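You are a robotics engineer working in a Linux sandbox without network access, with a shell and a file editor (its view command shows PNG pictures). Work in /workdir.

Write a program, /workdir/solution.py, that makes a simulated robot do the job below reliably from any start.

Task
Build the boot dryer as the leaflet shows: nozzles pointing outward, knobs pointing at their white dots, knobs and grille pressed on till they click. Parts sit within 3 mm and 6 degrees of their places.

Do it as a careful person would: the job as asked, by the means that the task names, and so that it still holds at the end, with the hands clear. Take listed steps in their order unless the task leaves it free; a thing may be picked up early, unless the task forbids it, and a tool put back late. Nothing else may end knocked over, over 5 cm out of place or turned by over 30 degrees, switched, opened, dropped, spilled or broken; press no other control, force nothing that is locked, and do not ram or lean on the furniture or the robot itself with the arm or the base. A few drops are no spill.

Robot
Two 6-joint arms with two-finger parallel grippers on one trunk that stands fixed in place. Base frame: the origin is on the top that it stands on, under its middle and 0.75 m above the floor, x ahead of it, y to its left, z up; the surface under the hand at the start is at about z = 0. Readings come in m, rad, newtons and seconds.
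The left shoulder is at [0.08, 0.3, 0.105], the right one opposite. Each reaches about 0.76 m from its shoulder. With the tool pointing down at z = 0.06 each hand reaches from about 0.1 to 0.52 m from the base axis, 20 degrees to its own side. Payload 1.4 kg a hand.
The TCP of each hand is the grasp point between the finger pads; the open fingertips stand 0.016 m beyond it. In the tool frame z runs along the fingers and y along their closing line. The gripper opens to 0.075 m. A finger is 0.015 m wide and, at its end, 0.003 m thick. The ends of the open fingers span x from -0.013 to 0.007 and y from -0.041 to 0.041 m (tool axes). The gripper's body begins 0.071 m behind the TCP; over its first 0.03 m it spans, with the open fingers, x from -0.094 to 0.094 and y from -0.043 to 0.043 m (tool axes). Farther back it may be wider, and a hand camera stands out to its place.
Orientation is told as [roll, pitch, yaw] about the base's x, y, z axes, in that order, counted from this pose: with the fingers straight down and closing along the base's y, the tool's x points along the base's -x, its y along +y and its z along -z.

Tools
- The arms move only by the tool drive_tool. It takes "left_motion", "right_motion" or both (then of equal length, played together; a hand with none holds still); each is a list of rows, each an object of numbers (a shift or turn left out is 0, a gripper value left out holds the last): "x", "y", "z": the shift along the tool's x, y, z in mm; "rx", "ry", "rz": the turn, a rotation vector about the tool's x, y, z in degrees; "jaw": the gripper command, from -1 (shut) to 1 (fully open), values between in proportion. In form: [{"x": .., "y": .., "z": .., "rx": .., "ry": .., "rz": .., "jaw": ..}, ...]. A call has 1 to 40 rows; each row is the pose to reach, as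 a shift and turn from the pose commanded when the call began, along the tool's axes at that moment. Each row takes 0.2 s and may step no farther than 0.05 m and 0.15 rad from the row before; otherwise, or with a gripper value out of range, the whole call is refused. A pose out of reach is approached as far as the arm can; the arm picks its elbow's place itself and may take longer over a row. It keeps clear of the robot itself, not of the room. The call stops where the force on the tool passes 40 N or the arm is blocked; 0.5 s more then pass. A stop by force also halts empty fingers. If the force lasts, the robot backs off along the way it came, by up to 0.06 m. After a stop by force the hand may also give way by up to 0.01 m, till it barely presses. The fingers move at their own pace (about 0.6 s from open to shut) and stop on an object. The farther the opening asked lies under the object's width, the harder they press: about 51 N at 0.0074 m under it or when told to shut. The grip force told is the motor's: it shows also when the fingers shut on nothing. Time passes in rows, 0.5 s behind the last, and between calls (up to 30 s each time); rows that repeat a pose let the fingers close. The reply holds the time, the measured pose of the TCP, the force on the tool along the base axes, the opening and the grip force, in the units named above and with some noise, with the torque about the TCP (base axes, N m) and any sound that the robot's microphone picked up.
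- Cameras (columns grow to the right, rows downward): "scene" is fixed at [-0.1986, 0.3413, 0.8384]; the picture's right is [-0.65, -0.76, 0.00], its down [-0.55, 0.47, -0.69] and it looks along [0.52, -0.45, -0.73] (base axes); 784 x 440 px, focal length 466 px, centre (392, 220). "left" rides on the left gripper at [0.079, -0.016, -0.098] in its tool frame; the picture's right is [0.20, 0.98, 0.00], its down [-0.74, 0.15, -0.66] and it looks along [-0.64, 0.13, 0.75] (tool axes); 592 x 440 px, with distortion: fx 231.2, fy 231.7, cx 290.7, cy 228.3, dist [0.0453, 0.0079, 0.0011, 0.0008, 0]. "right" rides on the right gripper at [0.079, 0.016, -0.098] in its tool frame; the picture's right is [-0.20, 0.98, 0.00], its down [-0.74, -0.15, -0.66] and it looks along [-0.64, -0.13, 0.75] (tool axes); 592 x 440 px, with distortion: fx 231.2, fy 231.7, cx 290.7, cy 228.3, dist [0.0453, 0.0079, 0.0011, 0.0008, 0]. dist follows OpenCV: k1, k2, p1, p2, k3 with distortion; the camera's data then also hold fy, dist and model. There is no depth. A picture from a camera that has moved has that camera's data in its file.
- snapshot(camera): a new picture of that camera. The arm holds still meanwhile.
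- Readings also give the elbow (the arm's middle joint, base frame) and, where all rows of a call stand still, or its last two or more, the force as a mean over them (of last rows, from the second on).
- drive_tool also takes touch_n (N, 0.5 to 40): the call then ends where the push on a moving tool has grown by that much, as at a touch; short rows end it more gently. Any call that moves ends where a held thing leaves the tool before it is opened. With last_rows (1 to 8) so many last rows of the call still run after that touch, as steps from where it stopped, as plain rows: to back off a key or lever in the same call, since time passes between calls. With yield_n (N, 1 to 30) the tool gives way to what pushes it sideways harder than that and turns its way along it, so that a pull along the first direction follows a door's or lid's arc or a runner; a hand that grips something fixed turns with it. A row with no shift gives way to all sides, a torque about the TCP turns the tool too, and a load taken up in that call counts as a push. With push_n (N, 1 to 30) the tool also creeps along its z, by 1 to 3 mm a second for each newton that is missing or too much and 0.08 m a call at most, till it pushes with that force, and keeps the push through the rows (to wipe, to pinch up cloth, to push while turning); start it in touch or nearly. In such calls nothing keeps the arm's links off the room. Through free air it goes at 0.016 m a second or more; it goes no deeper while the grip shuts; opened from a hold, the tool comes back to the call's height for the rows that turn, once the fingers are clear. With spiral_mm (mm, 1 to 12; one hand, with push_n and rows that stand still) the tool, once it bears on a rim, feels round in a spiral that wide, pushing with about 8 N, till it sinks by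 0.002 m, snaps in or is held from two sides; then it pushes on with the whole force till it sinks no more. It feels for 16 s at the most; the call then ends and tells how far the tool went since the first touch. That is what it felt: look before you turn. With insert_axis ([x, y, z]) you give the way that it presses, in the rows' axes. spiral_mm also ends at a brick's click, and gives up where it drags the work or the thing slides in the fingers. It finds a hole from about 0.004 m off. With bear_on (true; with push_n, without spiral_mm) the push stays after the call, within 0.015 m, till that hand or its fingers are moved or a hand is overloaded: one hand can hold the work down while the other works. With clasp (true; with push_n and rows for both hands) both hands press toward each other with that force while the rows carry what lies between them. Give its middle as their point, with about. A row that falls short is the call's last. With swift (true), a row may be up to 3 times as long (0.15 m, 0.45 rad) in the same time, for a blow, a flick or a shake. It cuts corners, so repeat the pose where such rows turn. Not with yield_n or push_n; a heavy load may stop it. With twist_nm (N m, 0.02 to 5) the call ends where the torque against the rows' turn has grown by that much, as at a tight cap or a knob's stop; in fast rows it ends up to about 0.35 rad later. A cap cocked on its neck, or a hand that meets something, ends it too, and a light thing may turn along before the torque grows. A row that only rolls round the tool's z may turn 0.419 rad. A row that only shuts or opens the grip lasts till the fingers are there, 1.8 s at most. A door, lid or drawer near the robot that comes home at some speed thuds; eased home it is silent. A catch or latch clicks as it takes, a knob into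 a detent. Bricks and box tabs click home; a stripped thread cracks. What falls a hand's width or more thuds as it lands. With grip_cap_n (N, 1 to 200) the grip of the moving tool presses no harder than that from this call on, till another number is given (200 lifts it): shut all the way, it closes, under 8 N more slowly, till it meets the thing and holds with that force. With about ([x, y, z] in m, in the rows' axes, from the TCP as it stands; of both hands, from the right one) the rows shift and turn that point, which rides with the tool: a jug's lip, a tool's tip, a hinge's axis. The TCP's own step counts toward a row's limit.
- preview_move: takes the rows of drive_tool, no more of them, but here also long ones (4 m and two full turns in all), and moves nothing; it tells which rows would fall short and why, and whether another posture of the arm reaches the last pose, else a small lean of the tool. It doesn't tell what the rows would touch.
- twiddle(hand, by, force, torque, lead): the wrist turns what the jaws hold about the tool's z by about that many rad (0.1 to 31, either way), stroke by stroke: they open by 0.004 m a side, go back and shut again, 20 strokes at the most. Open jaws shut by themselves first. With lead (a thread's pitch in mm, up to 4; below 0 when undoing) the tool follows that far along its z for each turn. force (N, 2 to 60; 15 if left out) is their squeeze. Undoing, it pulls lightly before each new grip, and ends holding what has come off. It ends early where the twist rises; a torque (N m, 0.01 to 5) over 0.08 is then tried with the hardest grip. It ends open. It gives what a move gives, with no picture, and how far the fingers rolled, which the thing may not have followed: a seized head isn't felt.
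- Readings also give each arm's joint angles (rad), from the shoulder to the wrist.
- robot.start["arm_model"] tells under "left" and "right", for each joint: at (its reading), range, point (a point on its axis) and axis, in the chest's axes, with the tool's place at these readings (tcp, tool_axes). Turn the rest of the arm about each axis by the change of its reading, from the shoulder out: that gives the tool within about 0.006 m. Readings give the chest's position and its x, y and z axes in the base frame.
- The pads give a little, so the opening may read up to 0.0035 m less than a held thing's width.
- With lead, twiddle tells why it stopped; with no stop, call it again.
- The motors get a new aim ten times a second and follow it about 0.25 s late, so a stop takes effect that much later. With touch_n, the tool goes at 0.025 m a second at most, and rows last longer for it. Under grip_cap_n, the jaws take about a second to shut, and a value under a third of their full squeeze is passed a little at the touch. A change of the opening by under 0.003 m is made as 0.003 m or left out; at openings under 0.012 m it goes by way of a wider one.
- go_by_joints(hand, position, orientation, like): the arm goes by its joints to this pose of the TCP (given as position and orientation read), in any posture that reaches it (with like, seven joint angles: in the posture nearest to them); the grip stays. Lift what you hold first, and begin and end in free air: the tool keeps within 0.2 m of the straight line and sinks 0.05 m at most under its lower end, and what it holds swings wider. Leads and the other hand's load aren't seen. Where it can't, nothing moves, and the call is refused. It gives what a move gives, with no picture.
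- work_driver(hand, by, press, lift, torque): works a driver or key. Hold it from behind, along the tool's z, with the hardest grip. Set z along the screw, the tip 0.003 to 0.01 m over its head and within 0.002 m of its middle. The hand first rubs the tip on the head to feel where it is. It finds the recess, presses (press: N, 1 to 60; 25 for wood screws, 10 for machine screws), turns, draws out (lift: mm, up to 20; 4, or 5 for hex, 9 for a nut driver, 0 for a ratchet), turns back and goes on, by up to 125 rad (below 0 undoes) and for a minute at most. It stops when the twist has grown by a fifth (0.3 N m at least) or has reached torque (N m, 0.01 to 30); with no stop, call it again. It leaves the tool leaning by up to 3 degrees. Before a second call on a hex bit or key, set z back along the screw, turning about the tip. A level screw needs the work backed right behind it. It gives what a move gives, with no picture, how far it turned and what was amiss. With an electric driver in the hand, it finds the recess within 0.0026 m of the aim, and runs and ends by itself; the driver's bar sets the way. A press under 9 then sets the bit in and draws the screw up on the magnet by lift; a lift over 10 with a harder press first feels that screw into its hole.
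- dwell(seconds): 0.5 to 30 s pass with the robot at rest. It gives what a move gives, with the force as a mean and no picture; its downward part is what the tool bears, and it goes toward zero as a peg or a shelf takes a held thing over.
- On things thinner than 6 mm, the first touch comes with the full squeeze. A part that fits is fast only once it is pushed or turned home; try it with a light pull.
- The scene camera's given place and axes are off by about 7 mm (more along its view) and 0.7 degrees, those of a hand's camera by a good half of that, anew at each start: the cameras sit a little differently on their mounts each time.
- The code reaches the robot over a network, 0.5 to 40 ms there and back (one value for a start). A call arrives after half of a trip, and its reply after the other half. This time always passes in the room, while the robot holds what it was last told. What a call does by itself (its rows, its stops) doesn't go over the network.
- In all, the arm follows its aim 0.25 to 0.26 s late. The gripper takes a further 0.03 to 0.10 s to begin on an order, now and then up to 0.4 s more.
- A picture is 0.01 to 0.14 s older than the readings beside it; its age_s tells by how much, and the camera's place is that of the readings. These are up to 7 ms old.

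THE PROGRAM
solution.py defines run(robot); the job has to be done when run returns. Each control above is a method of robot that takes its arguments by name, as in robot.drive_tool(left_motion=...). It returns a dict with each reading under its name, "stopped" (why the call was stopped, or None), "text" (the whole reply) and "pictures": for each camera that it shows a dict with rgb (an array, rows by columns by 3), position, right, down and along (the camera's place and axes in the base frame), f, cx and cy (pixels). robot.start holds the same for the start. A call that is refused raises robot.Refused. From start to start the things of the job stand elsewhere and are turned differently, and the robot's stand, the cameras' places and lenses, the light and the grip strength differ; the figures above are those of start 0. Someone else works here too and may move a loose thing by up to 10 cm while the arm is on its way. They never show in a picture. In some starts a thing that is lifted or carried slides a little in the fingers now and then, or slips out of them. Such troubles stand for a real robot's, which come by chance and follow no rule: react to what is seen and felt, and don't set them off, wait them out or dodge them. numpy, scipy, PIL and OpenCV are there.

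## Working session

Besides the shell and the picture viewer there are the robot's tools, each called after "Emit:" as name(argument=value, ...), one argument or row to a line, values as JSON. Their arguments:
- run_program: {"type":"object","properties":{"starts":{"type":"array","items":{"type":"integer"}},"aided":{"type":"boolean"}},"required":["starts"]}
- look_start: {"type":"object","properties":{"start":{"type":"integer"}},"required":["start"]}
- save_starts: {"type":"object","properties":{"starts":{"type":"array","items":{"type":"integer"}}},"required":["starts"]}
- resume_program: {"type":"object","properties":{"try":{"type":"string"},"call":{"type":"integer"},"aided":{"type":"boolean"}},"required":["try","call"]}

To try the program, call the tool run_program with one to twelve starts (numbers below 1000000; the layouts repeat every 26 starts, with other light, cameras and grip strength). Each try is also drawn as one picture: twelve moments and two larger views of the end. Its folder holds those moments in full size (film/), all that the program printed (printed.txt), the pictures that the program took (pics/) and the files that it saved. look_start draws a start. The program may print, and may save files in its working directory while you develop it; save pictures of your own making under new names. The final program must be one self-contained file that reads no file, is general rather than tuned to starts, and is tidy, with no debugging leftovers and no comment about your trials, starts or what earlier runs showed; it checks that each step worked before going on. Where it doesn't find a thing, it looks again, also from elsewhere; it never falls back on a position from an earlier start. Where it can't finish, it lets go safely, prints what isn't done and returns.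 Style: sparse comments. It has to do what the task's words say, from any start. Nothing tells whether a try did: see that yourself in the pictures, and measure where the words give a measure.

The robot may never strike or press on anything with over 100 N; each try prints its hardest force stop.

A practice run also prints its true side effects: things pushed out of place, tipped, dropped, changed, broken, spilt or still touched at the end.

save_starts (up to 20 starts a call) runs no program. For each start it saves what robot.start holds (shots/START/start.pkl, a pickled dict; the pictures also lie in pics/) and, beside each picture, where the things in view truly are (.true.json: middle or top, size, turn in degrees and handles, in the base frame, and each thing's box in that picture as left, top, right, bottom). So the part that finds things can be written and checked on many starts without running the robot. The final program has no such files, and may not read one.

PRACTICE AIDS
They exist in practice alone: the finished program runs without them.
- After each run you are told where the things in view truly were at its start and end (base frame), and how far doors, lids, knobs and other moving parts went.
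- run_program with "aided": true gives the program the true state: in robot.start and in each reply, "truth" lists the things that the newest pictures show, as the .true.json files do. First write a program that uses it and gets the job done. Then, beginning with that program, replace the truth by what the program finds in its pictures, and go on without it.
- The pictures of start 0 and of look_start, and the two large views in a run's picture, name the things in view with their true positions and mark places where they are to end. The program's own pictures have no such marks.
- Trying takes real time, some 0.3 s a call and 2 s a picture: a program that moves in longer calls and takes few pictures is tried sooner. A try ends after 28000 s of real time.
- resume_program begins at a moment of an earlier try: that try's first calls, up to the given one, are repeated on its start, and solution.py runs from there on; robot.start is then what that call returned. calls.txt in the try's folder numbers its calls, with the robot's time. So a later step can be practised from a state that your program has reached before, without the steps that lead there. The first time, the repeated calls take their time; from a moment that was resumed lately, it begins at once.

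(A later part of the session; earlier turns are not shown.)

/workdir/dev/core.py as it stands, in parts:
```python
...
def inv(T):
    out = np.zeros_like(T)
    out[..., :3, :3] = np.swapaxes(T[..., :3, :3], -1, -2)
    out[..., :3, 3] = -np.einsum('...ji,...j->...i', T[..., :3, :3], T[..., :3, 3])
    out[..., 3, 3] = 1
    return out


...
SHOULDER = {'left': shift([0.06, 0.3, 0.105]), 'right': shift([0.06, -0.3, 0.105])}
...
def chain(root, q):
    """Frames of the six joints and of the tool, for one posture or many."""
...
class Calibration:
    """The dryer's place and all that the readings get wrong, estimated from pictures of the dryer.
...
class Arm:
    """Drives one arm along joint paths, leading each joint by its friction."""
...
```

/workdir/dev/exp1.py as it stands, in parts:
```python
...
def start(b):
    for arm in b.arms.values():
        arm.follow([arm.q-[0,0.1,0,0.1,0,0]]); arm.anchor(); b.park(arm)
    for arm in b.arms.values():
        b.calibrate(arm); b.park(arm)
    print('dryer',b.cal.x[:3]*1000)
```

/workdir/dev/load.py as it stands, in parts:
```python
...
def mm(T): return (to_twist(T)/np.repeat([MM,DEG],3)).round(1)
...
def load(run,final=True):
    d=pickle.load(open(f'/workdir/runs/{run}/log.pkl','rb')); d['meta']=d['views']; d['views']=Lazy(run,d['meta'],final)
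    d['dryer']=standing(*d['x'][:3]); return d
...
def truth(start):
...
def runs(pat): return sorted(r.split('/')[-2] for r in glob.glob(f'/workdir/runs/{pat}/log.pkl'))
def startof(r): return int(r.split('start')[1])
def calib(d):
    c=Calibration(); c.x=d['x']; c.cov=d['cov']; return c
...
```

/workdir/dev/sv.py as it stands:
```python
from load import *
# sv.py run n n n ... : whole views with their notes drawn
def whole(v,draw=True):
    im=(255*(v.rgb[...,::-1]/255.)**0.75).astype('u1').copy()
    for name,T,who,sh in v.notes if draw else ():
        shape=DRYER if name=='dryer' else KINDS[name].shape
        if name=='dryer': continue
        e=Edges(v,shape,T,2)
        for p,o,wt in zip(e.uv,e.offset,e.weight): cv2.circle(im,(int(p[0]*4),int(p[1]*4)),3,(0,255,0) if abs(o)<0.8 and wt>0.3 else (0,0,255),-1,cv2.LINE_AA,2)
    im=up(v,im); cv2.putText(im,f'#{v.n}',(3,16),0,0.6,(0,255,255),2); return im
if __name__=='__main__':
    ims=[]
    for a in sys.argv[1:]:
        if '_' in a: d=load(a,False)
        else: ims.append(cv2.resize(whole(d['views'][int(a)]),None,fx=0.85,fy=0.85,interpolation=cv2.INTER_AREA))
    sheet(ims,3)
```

View /workdir/v/a.png

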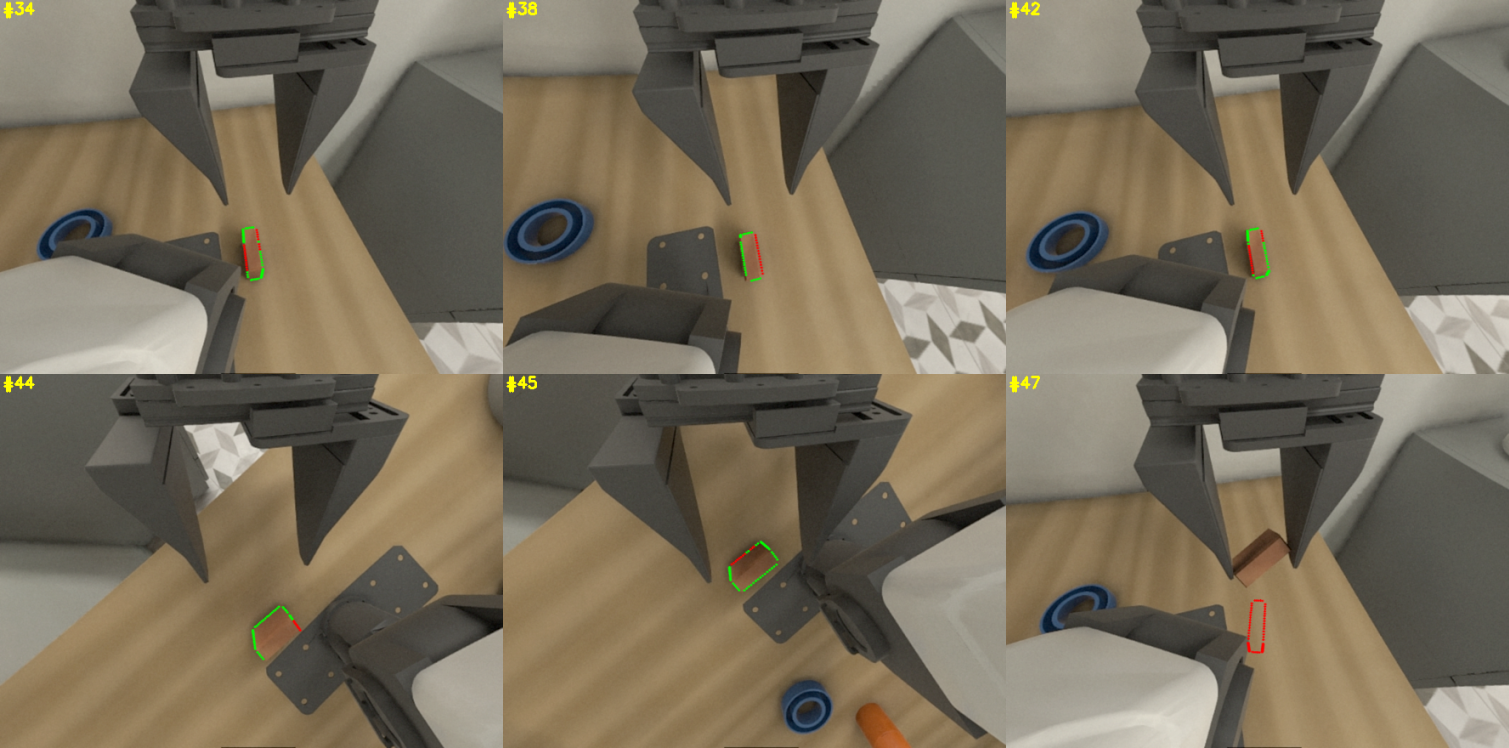

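```bash
cd /workdir/dev; cat > mv.py <<'E'
from load import *
# mv.py run t0 t1 : moves
d=load(sys.argv[1]); c=calib(d)
for m in d['moves']:
    if float(sys.argv[2])<=m['t']<=float(sys.argv[3]):
        rd=chain(SHOULDER[m['hand']],m['q'])[-1]
        print(f"{m['t']:.1f} {m['hand'][0]} {m['who']:10s} n{m['n']} gap{m['gap']*1000:.0f} tool",(m['tool'][:3,3]*1000).round(0),'short',mm(inv(rd)@m['aim']),'q',np.array2string(m['q'],precision=2),'F',m['F'],m['stopped'] or '')
E
python3 mv.py 020_start63 205 250
```

```text
211.0 r follow     n29 gap66 tool [-125. -174.  211.] short [-6.2  7.2 -0.8 -0.7 -0.9 -0.6] q [ 2.18 -0.36  1.83  1.28 -0.48 -0.  ] F [0.6, 0.0, -1.1] 
213.5 r follow     n10 gap66 tool [-116. -283.  117.] short [ 4.8 -3.8  3.7  0.9  1.5  0.9] q [ 2.67 -0.03  1.98  1.44 -0.34  0.13] F [0.4, 0.5, -0.1] 
215.0 r follow     n5 gap66 tool [ -75. -325.   82.] short [ 2.7 -3.3  1.3  1.1  1.8  0.7] q [ 2.89  0.24  2.08  1.52 -0.29  0.17] F [0.6, 0.4, 1.5] 
217.9 r follow     n9 gap66 tool [ -23. -347.   71.] short [-1.8  2.7  2.  -0.7  0.5  0.3] q [ 2.94  0.28  2.28  1.48 -0.32  0.19] F [0.5, 0.5, 0.5] 
219.4 r follow     n3 gap66 tool [ -18. -350.   58.] short [-2.4  2.2  2.2 -0.4  0.5 -0.3] q [ 2.95  0.31  2.32  1.41 -0.33  0.19] F [-0.2, 0.7, 0.8] 
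220.3 r settle     n2 gap66 tool [ -20. -350.   54.] short [-3.6  4.4 -1.4 -0.6 -0.7  0.1] q [ 2.95  0.33  2.32  1.4  -0.33  0.19] F [1.5, 0.4, 0.7] 
221.7 r follow     n4 gap66 tool [ -12. -354.   46.] short [-4.6  2.1  4.6 -0.2 -0.7  0.3] q [ 2.96  0.35  2.36  1.35 -0.34  0.19] F [0.7, 2.9, 4.3] 
222.6 r settle     n2 gap66 tool [ -11. -355.   45.] short [-8.9  3.   3.6 -0.4 -2.2 -0.4] q [ 2.97  0.33  2.37  1.34 -0.34  0.2 ] F [-1.7, 2.8, 3.6] 
223.5 r settle     n2 gap66 tool [ -12. -355.   45.] short [-14.5   1.7   1.6   0.3  -2.8  -1.4] q [ 2.97  0.34  2.36  1.35 -0.34  0.19] F [2.3, 2.1, 5.0] 
224.5 r settle     n2 gap66 tool [ -11. -354.   45.] short [-10.2  -0.5   5.5  -0.1  -1.7   0.4] q [ 2.97  0.35  2.36  1.35 -0.34  0.19] F [-1.5, 2.5, 6.3] 
225.4 r follow     n9 gap66 tool [ -11. -354.   45.] short [  5.6   2.6 -49.6  -0.6  -6.   -2.3] q [ 2.96  0.35  2.36  1.35 -0.34  0.19] F [-1.5, 1.2, 5.9] 
231.5 r follow     n10 gap41 tool [ -11. -355.   46.] short [  15.9   24.6 -110.1   -5.9  -34.9  -13. ] q [ 2.96  0.34  2.36  1.35 -0.34  0.19] F [-2.1, 1.3, 3.3] 
236.6 r follow     n15 gap41 tool [ -64. -227.  157.] short [-6.  -1.9 -3.   0.5 -2.2 -0.9] q [ 2.18 -0.73  2.19  1.28 -0.34  0.03] F [-0.2, -0.5, -1.3] 
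242.3 r follow     n26 gap41 tool [ 182. -419.  247.] short [-1.4 -2.  -3.8  0.5  0.1 -0.3] q [-0.78 -0.64  1.81  1.35 -0.08 -0.19] F [0.3, 0.3, -2.0] 
245.5 r follow     n13 gap41 tool [ -13. -370.  131.] short [ 3.8  0.4  2.3 -0.1  1.5 -0.2] q [-2.09 -0.49  2.17  1.52  0.05 -0.5 ] F [0.4, 0.3, 0.4] 
247.1 r follow     n3 gap41 tool [ -14. -373.  132.] short [-4.4 -1.1 -3.7  0.8 -1.7  0.4] q [-2.08 -0.5   2.17  1.51  0.05 -0.49] F [0.0, 1.4, -2.2] 
249.0 r follow     n4 gap75 tool [ -32. -418.  166.] short [-6.3 -0.  -1.9 -0.2 -1.   1. ] q [-2.1  -0.42  1.97  1.47  0.04 -0.31] F [1.8, 1.1, -0.4] 
```

```bash
cd /workdir; sed -n 124,142p runs/020_start63/calls.txt; sed -n 1,60p dev/exp3.py; python3 - <<'E'
import pickle
s=pickle.load(open('/workdir/shots/11/start.pkl','rb'))
for j in s['arm_model']['right']['joints'] if 'joints' in s['arm_model']['right'] else s['arm_model']['right']: print(j)
E
```

```text
124 215.0 s drive_tool
125 215.0 s snapshot
126 215.6 s preview_move
127 217.9 s drive_tool
128 217.9 s snapshot
129 219.4 s drive_tool
130 220.3 s drive_tool
131 221.7 s drive_tool
132 222.6 s drive_tool
133 223.5 s drive_tool
134 224.5 s drive_tool
135 225.4 s drive_tool
136 225.4 s snapshot
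137 231.5 s drive_tool
138 232.2 s go_by_joints
139 236.6 s drive_tool
140 242.3 s drive_tool
141 245.5 s drive_tool
142 245.5 s snapshot
import sys; sys.path.insert(0,'/workdir/dev')
from debug import *
import debug
DATA=[]
def wobble(arm,move,tool,theta,force):
    foot=move.held[:3,3]; place=move.place
    P=shift(apply(arm.tool,foot[None])[0]); base=tool(place.entry-1)
    C=shift(apply(base,foot[None])[0])
    phi=np.linspace(0,2.5*np.pi,21); amp=theta*np.minimum(1,np.minimum(phi,phi[::-1])/(np.pi/4))
    poses=np.array([C@from_twist(np.r_[0,0,0,a*np.cos(p),a*np.sin(p),0])@inv(C)@base for a,p in zip(amp,phi)])
    path=arm.joints(poses)
    arm.follow(path[1:],0.006,bias=arm.bearing(foot,force))
def dither(arm,move,tool,force,rng):
    q=arm.joints(tool(move.place.entry))+arm.bearing(move.held[:3,3],force)
    rows=np.repeat(rng.choice([-1.6,1.6],(8,6)),2,0)*FRICTION
    arm.drive(chain(SHOULDER[arm.hand],in_range(arm.hand,np.r_[q+rows,[q]],0.004))[-1])
def put_on(self,arm,move):
    place,part=move.place,move.part; rng=np.random.default_rng(0); foot=None
    self.retarget(move)
    seated=self.calibration.dryer@move.target@inv(move.held)
    self.go(arm,arm.joints(raised(seated,(place.entry-place.seat+16)*MM)),None,part,move.held)
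    for block in range(6):
        tool=self.line_up(arm,move); foot=move.held[:3,3]; R=self.calibration.dryer[:3,:3]
        def state(): 
            m=-arm.miss(tool(place.entry),foot)@R*1000; return np.r_[m,to_twist(inv(tool(place.entry)@move.held)@arm.tool@move.held)[3:]/DEG]
        for k in range(6):
            o=shift(R@np.r_[rng.normal(0,0.0011,2),0]); t=lambda h: o@tool(h)
            arm.settle(t(place.entry+2.5),foot,0.0007,2)
            arm.line_to(t(place.entry-7),0.003); a=state(); v='-'; b=c=a
            if a[2]>-3.5:
                arm.press(foot,8); b=c=state()
                if b[2]>-3.5:
                    v=['press','wob3','wob5','dither'][sum(x[1]!='-' for x in DATA if x[0]==part.kind.name)%4]
                    if v=='press': arm.press(foot,18)
                    elif v=='dither': dither(arm,move,tool,5,rng); arm.press(foot,8)
                    else: wobble(arm,move,tool,int(v[3])*DEG,4); arm.press(foot,8)
                    c=state()
            DATA.append((part.kind.name,v,block,a,b,c)); say('TRIAL',part.kind.name,v,a,b[:3],c)
            self.feel(arm,part)
            arm.line_to(raised(arm.tool,(3.5-state()[2])*MM),0.006)
            if arm.adrift: arm.anchor()
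        arm.line_to(tool(place.entry+10))
    pickle.dump(DATA,open('data.pkl','wb'))
    old(self,arm,move)
old=Builder.put_on; Builder.put_on=put_on
init=Builder.__init__
def _i(s,r): init(s,r); s.steps=s.steps[:1]
Builder.__init__=_i
at
range
point
axis
slides
tcp
tool_axes
```

```bash
cd /workdir; python3 - <<'E'
import pickle
s=pickle.load(open('/workdir/shots/11/start.pkl','rb'))
print(s['arm_model']['right']['range'],s['arm_model']['left']['range'])
E
cp solution.py /tmp/solution_wrapper.py
cat > solution.py <<'E'
import sys; sys.path.insert(0,'/workdir/dev')
from core import *
np.set_printoptions(precision=3,suppress=True)
def run(robot):
    print(robot.start['text'])
    a=Arm(robot,'right',Calibration())
    print(a.q, robot.start['right_joint angles'])
    for row in ({'z':-1},{'z':-20},{'z':-50},{'x':10},{'x':-10},{'y':10},{'y':-10},{'z':10}):
        print(row, robot.preview_move(right_motion=[row])['text'])
    r=robot.drive_tool(right_motion=[{'z':-10},{'z':-20},{'z':-30}]); print(r['text'])
E
```

```text
[[-2.58309, 3.01942], [-1.53589, 2.05949], [0.0, 0.0], [0.03491, 3.05433], [-1.53589, 1.53589], [0.03491, 3.10669], [-2.05949, 2.05949]] [[-2.58309, 3.01942], [-1.53589, 2.05949], [0.0, 0.0], [0.03491, 3.05433], [-1.53589, 1.53589], [0.03491, 3.10669], [-2.05949, 2.05949]]
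```

Emit:
resume_program(
  try="020_start63",
  call=134,
)

```text
start 63: the program ran to its end; ended at 226 s after 9 calls; force stops 0; side effects: none; picture: runs/021_start63/film.png
truly, at the start (base frame, m): boot dryer base middle [0.258, -0.041, 0.042], turned -94.0 degrees; dryer air filter middle [0.416, 0.186, 0.014], turned -160.0 degrees; cedar scent block middle [-0.006, -0.358, 0.023], turned 88.0 degrees; drip cup middle [0.566, 0.258, 0.007], turned -123.0 degrees; long air tube middle [0.429, 0.046, 0.048], turned 75.0 degrees; shoe nozzle middle [0.215, 0.175, 0.04], turned -58.0 degrees; drip cup middle [0.176, -0.427, 0.007], turned -170.0 degrees; long air tube middle [0.53, -0.413, 0.048], turned -138.0 degrees; shoe nozzle middle [0.272, -0.384, 0.04], turned -12.0 degrees; drip cup middle [-0.009, 0.132, 0.007], turned 113.0 degrees; long air tube middle [0.367, 0.321, 0.048], turned -33.0 degrees; short extension tube middle [0.146, 0.34, 0.036], turned -59.0 degrees; boot nozzle middle [0.243, 0.273, 0.048], turned -157.0 degrees; drip cup middle [0.362, -0.501, 0.007], turned -42.0 degrees; long air tube middle [0.441, -0.357, 0.048], turned 62.0 degrees; short extension tube middle [0.452, -0.434, 0.036], turned -8.0 degrees
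truly, at the end (base frame, m): boot dryer base middle [0.258, -0.041, 0.042], turned -94.0 degrees; dryer air filter middle [0.288, -0.043, 0.052], turned 86.0 degrees; cedar scent block middle [-0.006, -0.358, 0.023], turned 88.0 degrees; drip cup middle [0.566, 0.258, 0.007], turned -123.0 degrees; long air tube middle [0.429, 0.046, 0.048], turned 75.0 degrees; shoe nozzle middle [0.215, 0.175, 0.04], turned -58.0 degrees; drip cup middle [0.176, -0.427, 0.007], turned -170.0 degrees; long air tube middle [0.53, -0.413, 0.048], turned -138.0 degrees; shoe nozzle middle [0.272, -0.384, 0.04], turned -12.0 degrees; drip cup middle [-0.009, 0.132, 0.007], turned 113.0 degrees; long air tube middle [0.367, 0.321, 0.048], turned -33.0 degrees; short extension tube middle [0.146, 0.34, 0.036], turned -59.0 degrees; boot nozzle middle [0.243, 0.273, 0.048], turned -157.0 degrees; drip cup middle [0.362, -0.501, 0.007], turned -42.0 degrees; long air tube middle [0.441, -0.357, 0.048], turned 62.0 degrees; short extension tube middle [0.452, -0.434, 0.036], turned -8.0 degrees
t: 224.5
left_position: [0.2582, 0.3039, 0.305]
left_orientation: [0.009, -0.949, 0.012]
left_wrist_force: [0.0, 1.2, -0.1]
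left_ft_torque: [0.03, -0.01, 0.03]
left_finger_gap: 0.0199
left_finger_force: 0.1
left_joint angles: [-0.009, -0.712, 0.0, 1.752, 1.152, 1.583, 0.002]
left_elbow: [-0.0922, 0.299, 0.305]
right_position: [-0.01, -0.3512, 0.0515]
right_orientation: [0.08, 0.955, 2.648]
right_wrist_force: [-1.9, 1.4, 6.9]
right_ft_torque: [0.25, 0.73, -0.14]
right_finger_gap: 0.0658
right_finger_force: 0.1
right_joint angles: [2.964, 0.344, 0.0, 2.361, 1.349, 1.234, 0.192]
right_elbow: [-0.0468, -0.2807, 0.354]
right joints allow a turn about the tool's z of: [0.175, -0.175]
chest position: [-0.0001, 0.0001, 0.105]
chest axes: [[1.0, 0.0, 0.0], [0.0, 1.0, -0.0001], [0.0, 0.0001, 1.0]]
[ 2.965  0.346  2.361  1.35  -0.336  0.192] [2.964, 0.344, 0.0, 2.361, 1.349, 1.234, 0.192]
{'z': -1} every row is in reach
{'z': -20} every row is in reach
{'z': -50} every row is in reach
{'x': 10} right hand would fall short: row 1 (row 1: the arm would meet the robot's body; short by 0.01 m and 0.0 rad; no clear posture reaches the last pose from here)
{'x': -10} every row is in reach
{'y': 10} every row is in reach
{'y': -10} right hand would fall short: row 1 (row 1: the arm would meet the robot's body; short by 0.01 m and 0.0 rad; no clear posture reaches the last pose from here)
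{'z': 10} right hand would fall short: row 1 (row 1: the arm would meet the robot's body; short by 0.005 m and 0.0 rad; no clear posture reaches the last pose from here)
t: 225.8
left_position: [0.2582, 0.3039, 0.3049]
left_orientation: [0.009, -0.949, 0.012]
left_wrist_force: [0.5, 0.0, 0.9]
left_ft_torque: [0.01, 0.0, 0.02]
left_finger_gap: 0.0199
left_finger_force: 0.1
left_joint angles: [-0.009, -0.712, 0.0, 1.752, 1.152, 1.583, 0.002]
left_elbow: [-0.0922, 0.299, 0.305]
right_position: [-0.0314, -0.3384, 0.0546]
right_orientation: [0.086, 0.902, 2.635]
right_wrist_force: [1.4, -0.6, 1.0]
right_ft_torque: [0.02, 0.07, -0.02]
right_finger_gap: 0.066
right_finger_force: 0.0
right_joint angles: [2.918, 0.349, 0.0, 2.272, 1.388, 1.265, 0.182]
right_elbow: [-0.048, -0.276, 0.3528]
right joints allow a turn about the tool's z of: [1.047, -0.524]
chest position: [-0.0001, 0.0001, 0.105]
chest axes: [[1.0, 0.0, 0.0], [0.0, 1.0, 0.0], [0.0, 0.0, 1.0]]
```

```bash
cd /workdir; cat > solution.py <<'E'
import sys; sys.path.insert(0,'/workdir/dev')
from core import *
import time
def run(robot):
    short=lambda r:[l for l in r['text'].split('\n') if not l.startswith(('left','chest'))]
    print(short(robot.start)[-6:], robot.start['stopped'], [k for k in robot.start if not k.startswith(('left_','right_'))])
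    for rows in ([{'x':5},{'x':10},{'x':15},{'x':20},{'x':25},{'x':30}],[{'x':5},{'x':10},{'z':-10},{'z':-20},{'z':-30}],[{'z':-10}]):
        r=robot.drive_tool(right_motion=rows); s=short(r); print(s[0],s[1],s[-3:],r['stopped'])
    t=time.time()
    for k in range(10): robot.preview_move(right_motion=[{'z':-10-k}])
    print(time.time()-t)
E
```

```text
(no output)
```

Emit:
resume_program(
  try="020_start63",
  call=135,
)

```text
start 63: the program ran to its end; ended at 228 s after 13 calls; force stops 0; side effects: none; picture: runs/022_start63/film.png
truly, at the start (base frame, m): boot dryer base middle [0.258, -0.041, 0.042], turned -94.0 degrees; dryer air filter middle [0.416, 0.186, 0.014], turned -160.0 degrees; cedar scent block middle [-0.006, -0.358, 0.023], turned 88.0 degrees; drip cup middle [0.566, 0.258, 0.007], turned -123.0 degrees; long air tube middle [0.429, 0.046, 0.048], turned 75.0 degrees; shoe nozzle middle [0.215, 0.175, 0.04], turned -58.0 degrees; drip cup middle [0.176, -0.427, 0.007], turned -170.0 degrees; long air tube middle [0.53, -0.413, 0.048], turned -138.0 degrees; shoe nozzle middle [0.272, -0.384, 0.04], turned -12.0 degrees; drip cup middle [-0.009, 0.132, 0.007], turned 113.0 degrees; long air tube middle [0.367, 0.321, 0.048], turned -33.0 degrees; short extension tube middle [0.146, 0.34, 0.036], turned -59.0 degrees; boot nozzle middle [0.243, 0.273, 0.048], turned -157.0 degrees; drip cup middle [0.362, -0.501, 0.007], turned -42.0 degrees; long air tube middle [0.441, -0.357, 0.048], turned 62.0 degrees; short extension tube middle [0.452, -0.434, 0.036], turned -8.0 degrees
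truly, at the end (base frame, m): boot dryer base middle [0.258, -0.041, 0.042], turned -94.0 degrees; dryer air filter middle [0.288, -0.043, 0.052], turned 86.0 degrees; cedar scent block middle [-0.006, -0.358, 0.023], turned 88.0 degrees; drip cup middle [0.566, 0.258, 0.007], turned -123.0 degrees; long air tube middle [0.429, 0.046, 0.048], turned 75.0 degrees; shoe nozzle middle [0.215, 0.175, 0.04], turned -58.0 degrees; drip cup middle [0.176, -0.427, 0.007], turned -170.0 degrees; long air tube middle [0.53, -0.413, 0.048], turned -138.0 degrees; shoe nozzle middle [0.272, -0.384, 0.04], turned -12.0 degrees; drip cup middle [-0.009, 0.132, 0.007], turned 113.0 degrees; long air tube middle [0.367, 0.321, 0.048], turned -33.0 degrees; short extension tube middle [0.146, 0.34, 0.036], turned -59.0 degrees; boot nozzle middle [0.243, 0.273, 0.048], turned -157.0 degrees; drip cup middle [0.362, -0.501, 0.007], turned -42.0 degrees; long air tube middle [0.441, -0.357, 0.048], turned 62.0 degrees; short extension tube middle [0.452, -0.434, 0.036], turned -8.0 degrees
['right_finger_gap: 0.066', 'right_finger_force: 0.1', 'right_joint angles: [2.962, 0.344, 0.0, 2.361, 1.351, 1.234, 0.192]', 'right_elbow: [-0.0468, -0.2807, 0.354]', "right hand out of reach, approached as far as the arm can: row 2 (row 2: the arm would meet the robot's body; short by 0.008 m and 0.017 rad)", "right joints allow a turn about the tool's z of: [0.175, -0.175]"] None ['stopped', 'text', 't', 'right hand out of reach, approached as far as the arm can', "right joints allow a turn about the tool's z of", 'chest position', 'chest axes', 'pictures', 'arm_model']
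t: 226.1 right_position: [-0.0101, -0.351, 0.0517] ['right_elbow: [-0.0468, -0.2807, 0.354]', "right hand out of reach, approached as far as the arm can: row 1 (row 1: the arm would meet the robot's body; short by 0.004 m and 0.0 rad)", "right joints allow a turn about the tool's z of: [0.175, -0.175]"] None
t: 227.1 right_position: [-0.0099, -0.3512, 0.0514] ['right_elbow: [-0.0461, -0.2809, 0.354]', "right hand out of reach, approached as far as the arm can: row 2 (row 2: the arm would meet the robot's body; short by 0.008 m and 0.0 rad)", "right joints allow a turn about the tool's z of: [0.175, -0.175]"] None
t: 227.8 right_position: [-0.0145, -0.3492, 0.0509] ['right_joint angles: [2.955, 0.34, 0.0, 2.349, 1.349, 1.239, 0.192]', 'right_elbow: [-0.0458, -0.2798, 0.3542]', "right joints allow a turn about the tool's z of: [0.175, -0.175]"] None
0.6164054870605469
```

```bash
cd /workdir; cp /tmp/solution_wrapper.py solution.py; grep -E "CARRY|!!|text" runs/020_start65/debug.txt | cut -c1-150 | head -40; cd dev; python3 sv.py 020_start65 $(grep -oP "unseen cedar block in approach #\K\d+" ../runs/020_start65/debug.txt | head -3) $(grep -B12 "grip on the filter missed" ../runs/020_start65/debug.txt | grep -oP "measure \K\d+(?= approach)")
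```

```text
210s CARRY filter right place from [255.   5.] to [30.  0.] yaw 90 tilt 6 w 6 score 83 keep 17 wall 203
!! 235:lose filter in grasp
!! 235:F he grip on the filter missed@g
257s CARRY cedar block right place from [ 537. -533.] to [97.  0.] yaw 90 tilt 24 w 40 score 76 keep 17 wall 239
!! 264:replan cedar block
264s CARRY cedar block right place from [ 560. -528.] to [97.  0.] yaw 90 tilt 36 w 40 score 81 keep 17 wall 245
!! 266:replan cedar block
266s CARRY cedar block right place from [ 552. -532.] to [97.  0.] yaw -90 tilt 24 w 40 score 82 keep 17 wall 249
!! 270:unseen cedar block in approach #60
!! 270:lose cedar block in approach
!! 271:replan cedar block
276s CARRY cedar block right place from [ 578. -523.] to [97.  0.] yaw 90 tilt 30 w 40 score 78 keep 17 wall 259
!! 282:unseen cedar block in approach #65
!! 282:lose cedar block in approach
!! 284:replan cedar block
292s CARRY cedar block right place from [ 584. -546.] to [97.  0.] yaw -90 tilt 36 w 40 score 73 keep 17 wall 274
!! 297:unseen cedar block in approach #69
!! 297:lose cedar block in approach
!! 299:replan cedar block
304s CARRY cedar block right place from [ 578. -533.] to [97.  0.] yaw -90 tilt 30 w 40 score 82 keep 17 wall 287
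!! 307:replan cedar block
307s CARRY cedar block right place from [ 572. -539.] to [97.  0.] yaw -90 tilt 30 w 40 score 76 keep 17 wall 292
!! 309:unseen cedar block in approach #75
!! 309:lose cedar block in approach
!! 311:replan cedar block
316s CARRY cedar block right place from [ 591. -538.] to [97.  0.] yaw 90 tilt 30 w 40 score 70 keep 17 wall 302
!! 323:unseen cedar block in approach #80
!! 323:lose cedar block in approach
!! 326:replan cedar block
334s CARRY cedar block right place from [ 605. -544.] to [97.  0.] yaw 90 tilt 42 w 40 score 57 keep 17 wall 318
!! 337:unseen cedar block in approach #84
!! 337:lose cedar block in approach
!! 338:replan cedar block
344s CARRY cedar block right place from [ 583. -534.] to [97.  0.] yaw 90 tilt 30 w 40 score 74 keep 17 wall 329
!! 351:unseen cedar block in approach #89
!! 351:lose cedar block in approach
!! 354:replan cedar block
359s CARRY cedar block right place from [ 593. -535.] to [97.  0.] yaw 90 tilt 36 w 40 score 70 keep 17 wall 345
!! 362:unseen cedar block in approach #93
!! 362:lose cedar block in approach
```

View /workdir/v/a.png

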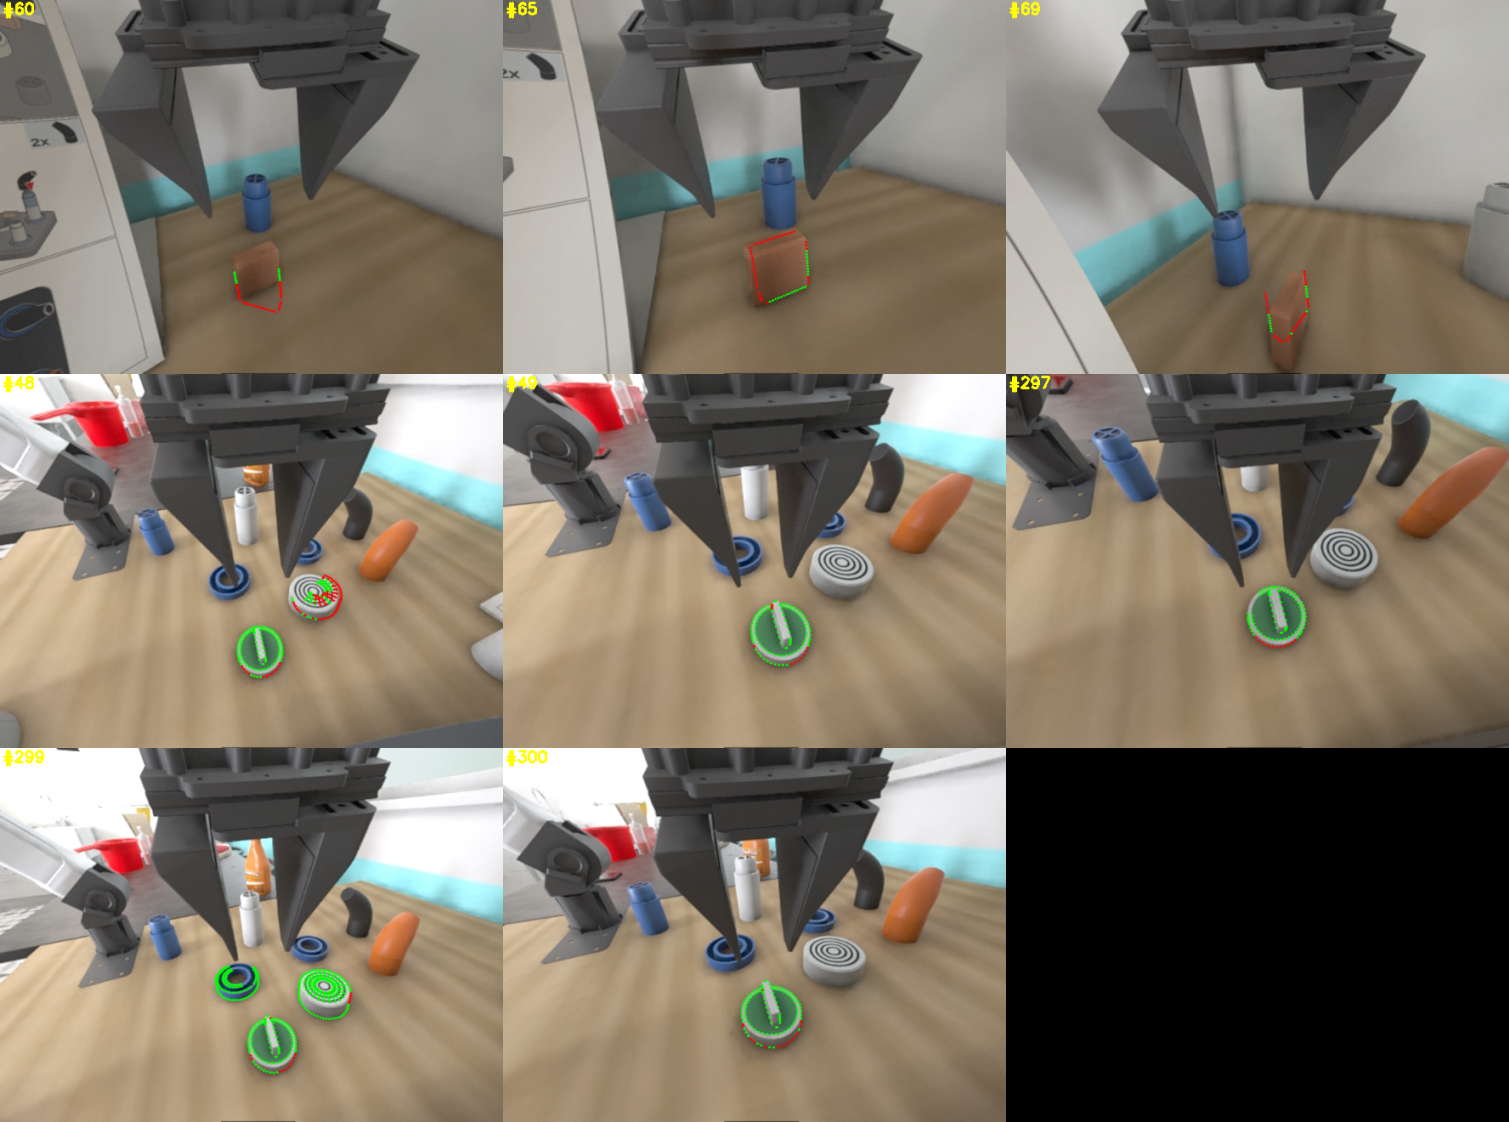

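```bash
cd /workdir; head -48 runs/020_start65/debug.txt | cut -c1-260; cd dev; python3 - <<'E'
from load import *
for r in runs('020*'):
    d=load(r); D,_=truth(startof(r)); print(r,mm(inv(D)@d['dryer']), (np.sqrt(d['cov'].diagonal()[:3])*1000).round(1), 'R',(d['x'][39:51]*1000).round(0),'L',(d['x'][9:21]*1000).round(0))
E
```

```text
    sight 0 right True [  -1.6 -216.7   10.8    1.3   -2.7  -10.2] 0.64 375
    sight 1 right True [-2.3  8.  -0.6 -0.1 -2.1  0.4] 0.59 516
    sight 2 right True [-3.9 -9.5 -6.3 -1.2  0.3 -0.3] 0.68 513
    sight 3 right True [  8.4 -18.8  -1.   -1.6  -0.1  -2.4] 0.58 501
    sight 4 right False [-0.9 -1.4  0.6 -0.2  0.   0. ] 0.08 471
    sight 5 right False [ 0.8 -1.3 -0.3 -0.4  0.2  0.2] 0.12 482
    sight 6 right False [ 1.5  1.   2.1  0.7  0.1 -0.3] 0.16 405
    sight 7 right False [-0.5 -3.1 -0.9 -0.6  0.3  0. ] 0.08 466
    sight 8 right False [-0.7 -1.1 -0.3 -0.2  0.1 -0. ] 0.08 464
    sight 9 right True [-2.3 -1.5 -7.  -0.1  0.7 -0.2] 0.48 391
    sight 10 right False [ 1.3  1.5 -0.1  0.2 -0.3  0.2] 0.11 364
    sight 11 right False [-1.4 -0.9 -0.2  0.   0.2  0.1] 0.06 384
    sight 12 right False [ 0.5  1.1  4.1  1.  -0.2  0.1] 0.18 370
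    sight 13 right False [ 1.4  2.5  0.7  0.3 -0.1 -0.1] 0.09 441
    sight 14 right False [-0.2  2.4  0.3  0.4 -0.   0.2] 0.15 411
    sight 15 right False [ 0.6  0.3  0.   0.  -0.  -0.1] 0.02 394
    sight 16 left True [ -8.6 -36.3  34.3  -5.3  -0.1  -0. ] 0.53 536
    sight 17 left True [ -4.5   7.6 -10.7   0.8   0.9  -0.3] 0.55 542
    sight 18 left True [-4.5 -2.8  7.8 -0.9 -0.4 -0.2] 0.51 474
    sight 19 left True [ 1.2  2.9 -1.1  0.   0.3  0.2] 0.59 417
    sight 20 left True [ 0.3 -0.1  0.4 -0.  -0.1 -0. ] 0.57 546
    sight 21 left True [-2.3 -1.  -0.4  0.   0.2 -0. ] 0.57 440
    sight 22 left True [ 1.5  0.   1.5 -0.1 -0.1  0.1] 0.53 530
    sight 23 left True [ 0.6 -0.1 -0.6  0.  -0.1  0.1] 0.54 538
    sight 24 scene True [14.1 -2.5  5.5 -0.3 -1.2  1.4] 0.59 472
122s detect: missing ['cedar block', 'heat knob', 'timer knob'] doubtful 1043 [('shoe nozzle', [457.0, 58.0], 0), ('drip cup', [382.0, 133.0], 0), ('boot nozzle', [493.0, 145.0], 0), ('drip cup', [247.0, 111.0], 0), ('air tube', [305.0, 204.0], 0), ('extension
147s detect: missing ['cedar block', 'heat knob'] doubtful 611 [('shoe nozzle', [457.0, 58.0], 0), ('drip cup', [382.0, 133.0], 0), ('boot nozzle', [493.0, 145.0], 0), ('drip cup', [247.0, 111.0], 0), ('air tube', [305.0, 204.0], 0), ('extension', [154.0, 231.
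172s detect: missing ['cedar block', 'heat knob'] doubtful 382 [('shoe nozzle', [457.0, 58.0], 0), ('drip cup', [382.0, 133.0], 0), ('boot nozzle', [493.0, 145.0], 0), ('drip cup', [247.0, 111.0], 0), ('air tube', [305.0, 204.0], 0), ('extension', [154.0, 231.
192s detect: missing ['cedar block', 'heat knob'] doubtful 311 [('shoe nozzle', [457.0, 58.0], 0), ('drip cup', [382.0, 133.0], 0), ('boot nozzle', [493.0, 145.0], 0), ('drip cup', [247.0, 111.0], 0), ('air tube', [305.0, 204.0], 0), ('extension', [154.0, 231.
210s detect: missing ['cedar block', 'heat knob'] doubtful 253 [('shoe nozzle', [457.0, 58.0], 0), ('drip cup', [382.0, 133.0], 0), ('boot nozzle', [493.0, 145.0], 0), ('drip cup', [247.0, 111.0], 0), ('air tube', [305.0, 204.0], 0), ('extension', [154.0, 231.
210s CARRY filter right place from [255.   5.] to [30.  0.] yaw 90 tilt 6 w 6 score 83 keep 17 wall 203
    measure 48 approach filter [ 8.2 11.8  1.2  0.1 -0.  -0.6] 0.8 120
    measure 48 review grille [-7.8  9.2 -0.3 -0.  -0.  -0. ] 0.36 132
    measure 49 approach filter [-3.6 -1.8 -2.   0.1 -0.1  0.3] 0.8 118
      settle False [-3.2 -1.1  0.1] [ 0.9 -0.3  0.2]
      settle False [-1.5 -1.2 -0.5] [-0.1 -0.3 -0.1]
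!! 235:lose filter in grasp
!! 235:F he grip on the filter missed@g
239s detect: missing ['cedar block', 'heat knob'] doubtful 17888 [('shoe nozzle', [457.0, 58.0], 0), ('drip cup', [382.0, 133.0], 0), ('boot nozzle', [493.0, 145.0], 0), ('drip cup', [247.0, 111.0], 0), ('air tube', [305.0, 204.0], 0), ('extension', [154.0, 23
257s detect: missing [] doubtful 8124 [('shoe nozzle', [457.0, 58.0], 0), ('drip cup', [382.0, 133.0], 0), ('boot nozzle', [493.0, 145.0], 0), ('drip cup', [247.0, 111.0], 0), ('air tube', [305.0, 204.0], 0), ('extension', [154.0, 231.0], 0), ('air tube', [480
257s CARRY cedar block right place from [ 537. -533.] to [97.  0.] yaw 90 tilt 24 w 40 score 76 keep 17 wall 239
    measure 56 approach cedar block [  4.7 -23.1   0.3   0.   -0.   27.9] 0.31 50
    measure 56 review extension NONE 0.18 121
!! 264:replan cedar block
264s CARRY cedar block right place from [ 560. -528.] to [97.  0.] yaw 90 tilt 36 w 40 score 81 keep 17 wall 245
    measure 58 approach cedar block [ -0.4   8.7  -0.4   0.1   0.  135.1] 0.38 50
    measure 58 review extension NONE 0.2 94
!! 266:replan cedar block
020_start52 [ 1.5 -1.4  0.   0.   0.   0.1] [2.5 2.1 5.8] R [ -2.  -1.  -1.   1. -13.   1.  12.   5.  -6.  -6.  14. -36.] L [  8.   1.   1.   1. -14.   1.  13.   7.  11.  26.  30.  -3.]
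020_start54 [-1.1  0.9  0.   0.   0.  -0.3] [2.3 2.2 5.9] R [ 12.  -5.  -3.  -2. -19.  -1. -11.  15.  -0.  54. -28.  84.] L [ -5.   3.  -3.   3.  -9.   0.   3.   1. -21.  -9.  29.  46.]
020_start60 [-0.8 -0.1  0.   0.   0.  -0.2] [2.4 2.2 5.9] R [  9.   3.  -4.   2. -11.   0.   2.   3.  -5.  48.  17.   8.] L [-13.  -2.   1.   1. -16.  -1. -12.   4.   3. -63. -28.  36.]
020_start61 [ 0.8 -0.9  0.   0.   0.  -0.4] [2.5 2.1 5.8] R [  9.  -2.  -3.  -1. -14.   0.   1.   6. -10.  45.  -4.  12.] L [-12.   1.   2.   4. -12.   0.   7.   7.  -7. -44.  18. -51.]
020_start62 [-1.7  1.4  0.   0.   0.  -0.1] [2.2 2.2 5.8] R [-11.   1.  -2.  -1. -15.   0.   2.  10. -15. -36.  12.   2.] L [  9.   8.  -2.  -0. -16.  -0.  -2.   3.   9.  26.  21. -61.]
020_start63 [-1.5 -0.2  0.   0.   0.   0.2] [2.3 2.2 5.5] R [ -1.  -3.  -1.   1. -12.   0.   2.   3.   1.  -7.  10.  46.] L [ -8.   5.  -2.   2. -20.   0.   5.  13. -24. -14.  21. -58.]
020_start64 [-0.6  1.2  0.   0.   0.  -0.7] [2.4 2.1 5.5] R [ -1.  -3.  -1.  -2. -22.  -1.  -9.  13. -10.   5. -29.  53.] L [  2.   1.  -3.  -1. -22.  -0.  -6.   8.   5.   1.  -4.  20.]
020_start65 [-1.1 -2.3  0.   0.   0.   0.2] [2.8 2.3 6.2] R [ 21.  -8. -14. -17. -35.   0.   3.  -5.  22.  61. -56. -13.] L [ 14.   0.  -2.  -3. -25.   0.   4.  15.   9.  60.  17.  -6.]
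020_start67 [-1.7 -1.   0.   0.   0.  -0.4] [2.2 2.3 5.8] R [ 21.   1.  -8.   6. -18.   1.  20.   3.  -0.  90.  48. -10.] L [ 10.  -4.  -3.   7.  -3.  -0.  -7.  -1. -14.  49. -42.  28.]
020_start69 [-1.4  1.   0.   0.   0.  -0.2] [2.6 2.1 5.5] R [ 13.   8.  -4.   5. -23.   1.   9.  13.  -6.  59.  52. -56.] L [  7.   3.  -1.  -1. -11.   1.  10.   6.  -0.  32.  49.  28.]
```

```bash
cd /workdir/dev; sed -i "s/        if name=='dryer': continue/        if name=='dryer' and not DR: continue/; s/^def whole(v,draw=True):/DR='D' in sys.argv\nif DR: sys.argv.remove('D')\ndef whole(v,draw=True):/" sv.py; python3 sv.py D 020_start65 0 1 2 3 4 9
```

```text
(no output)
```

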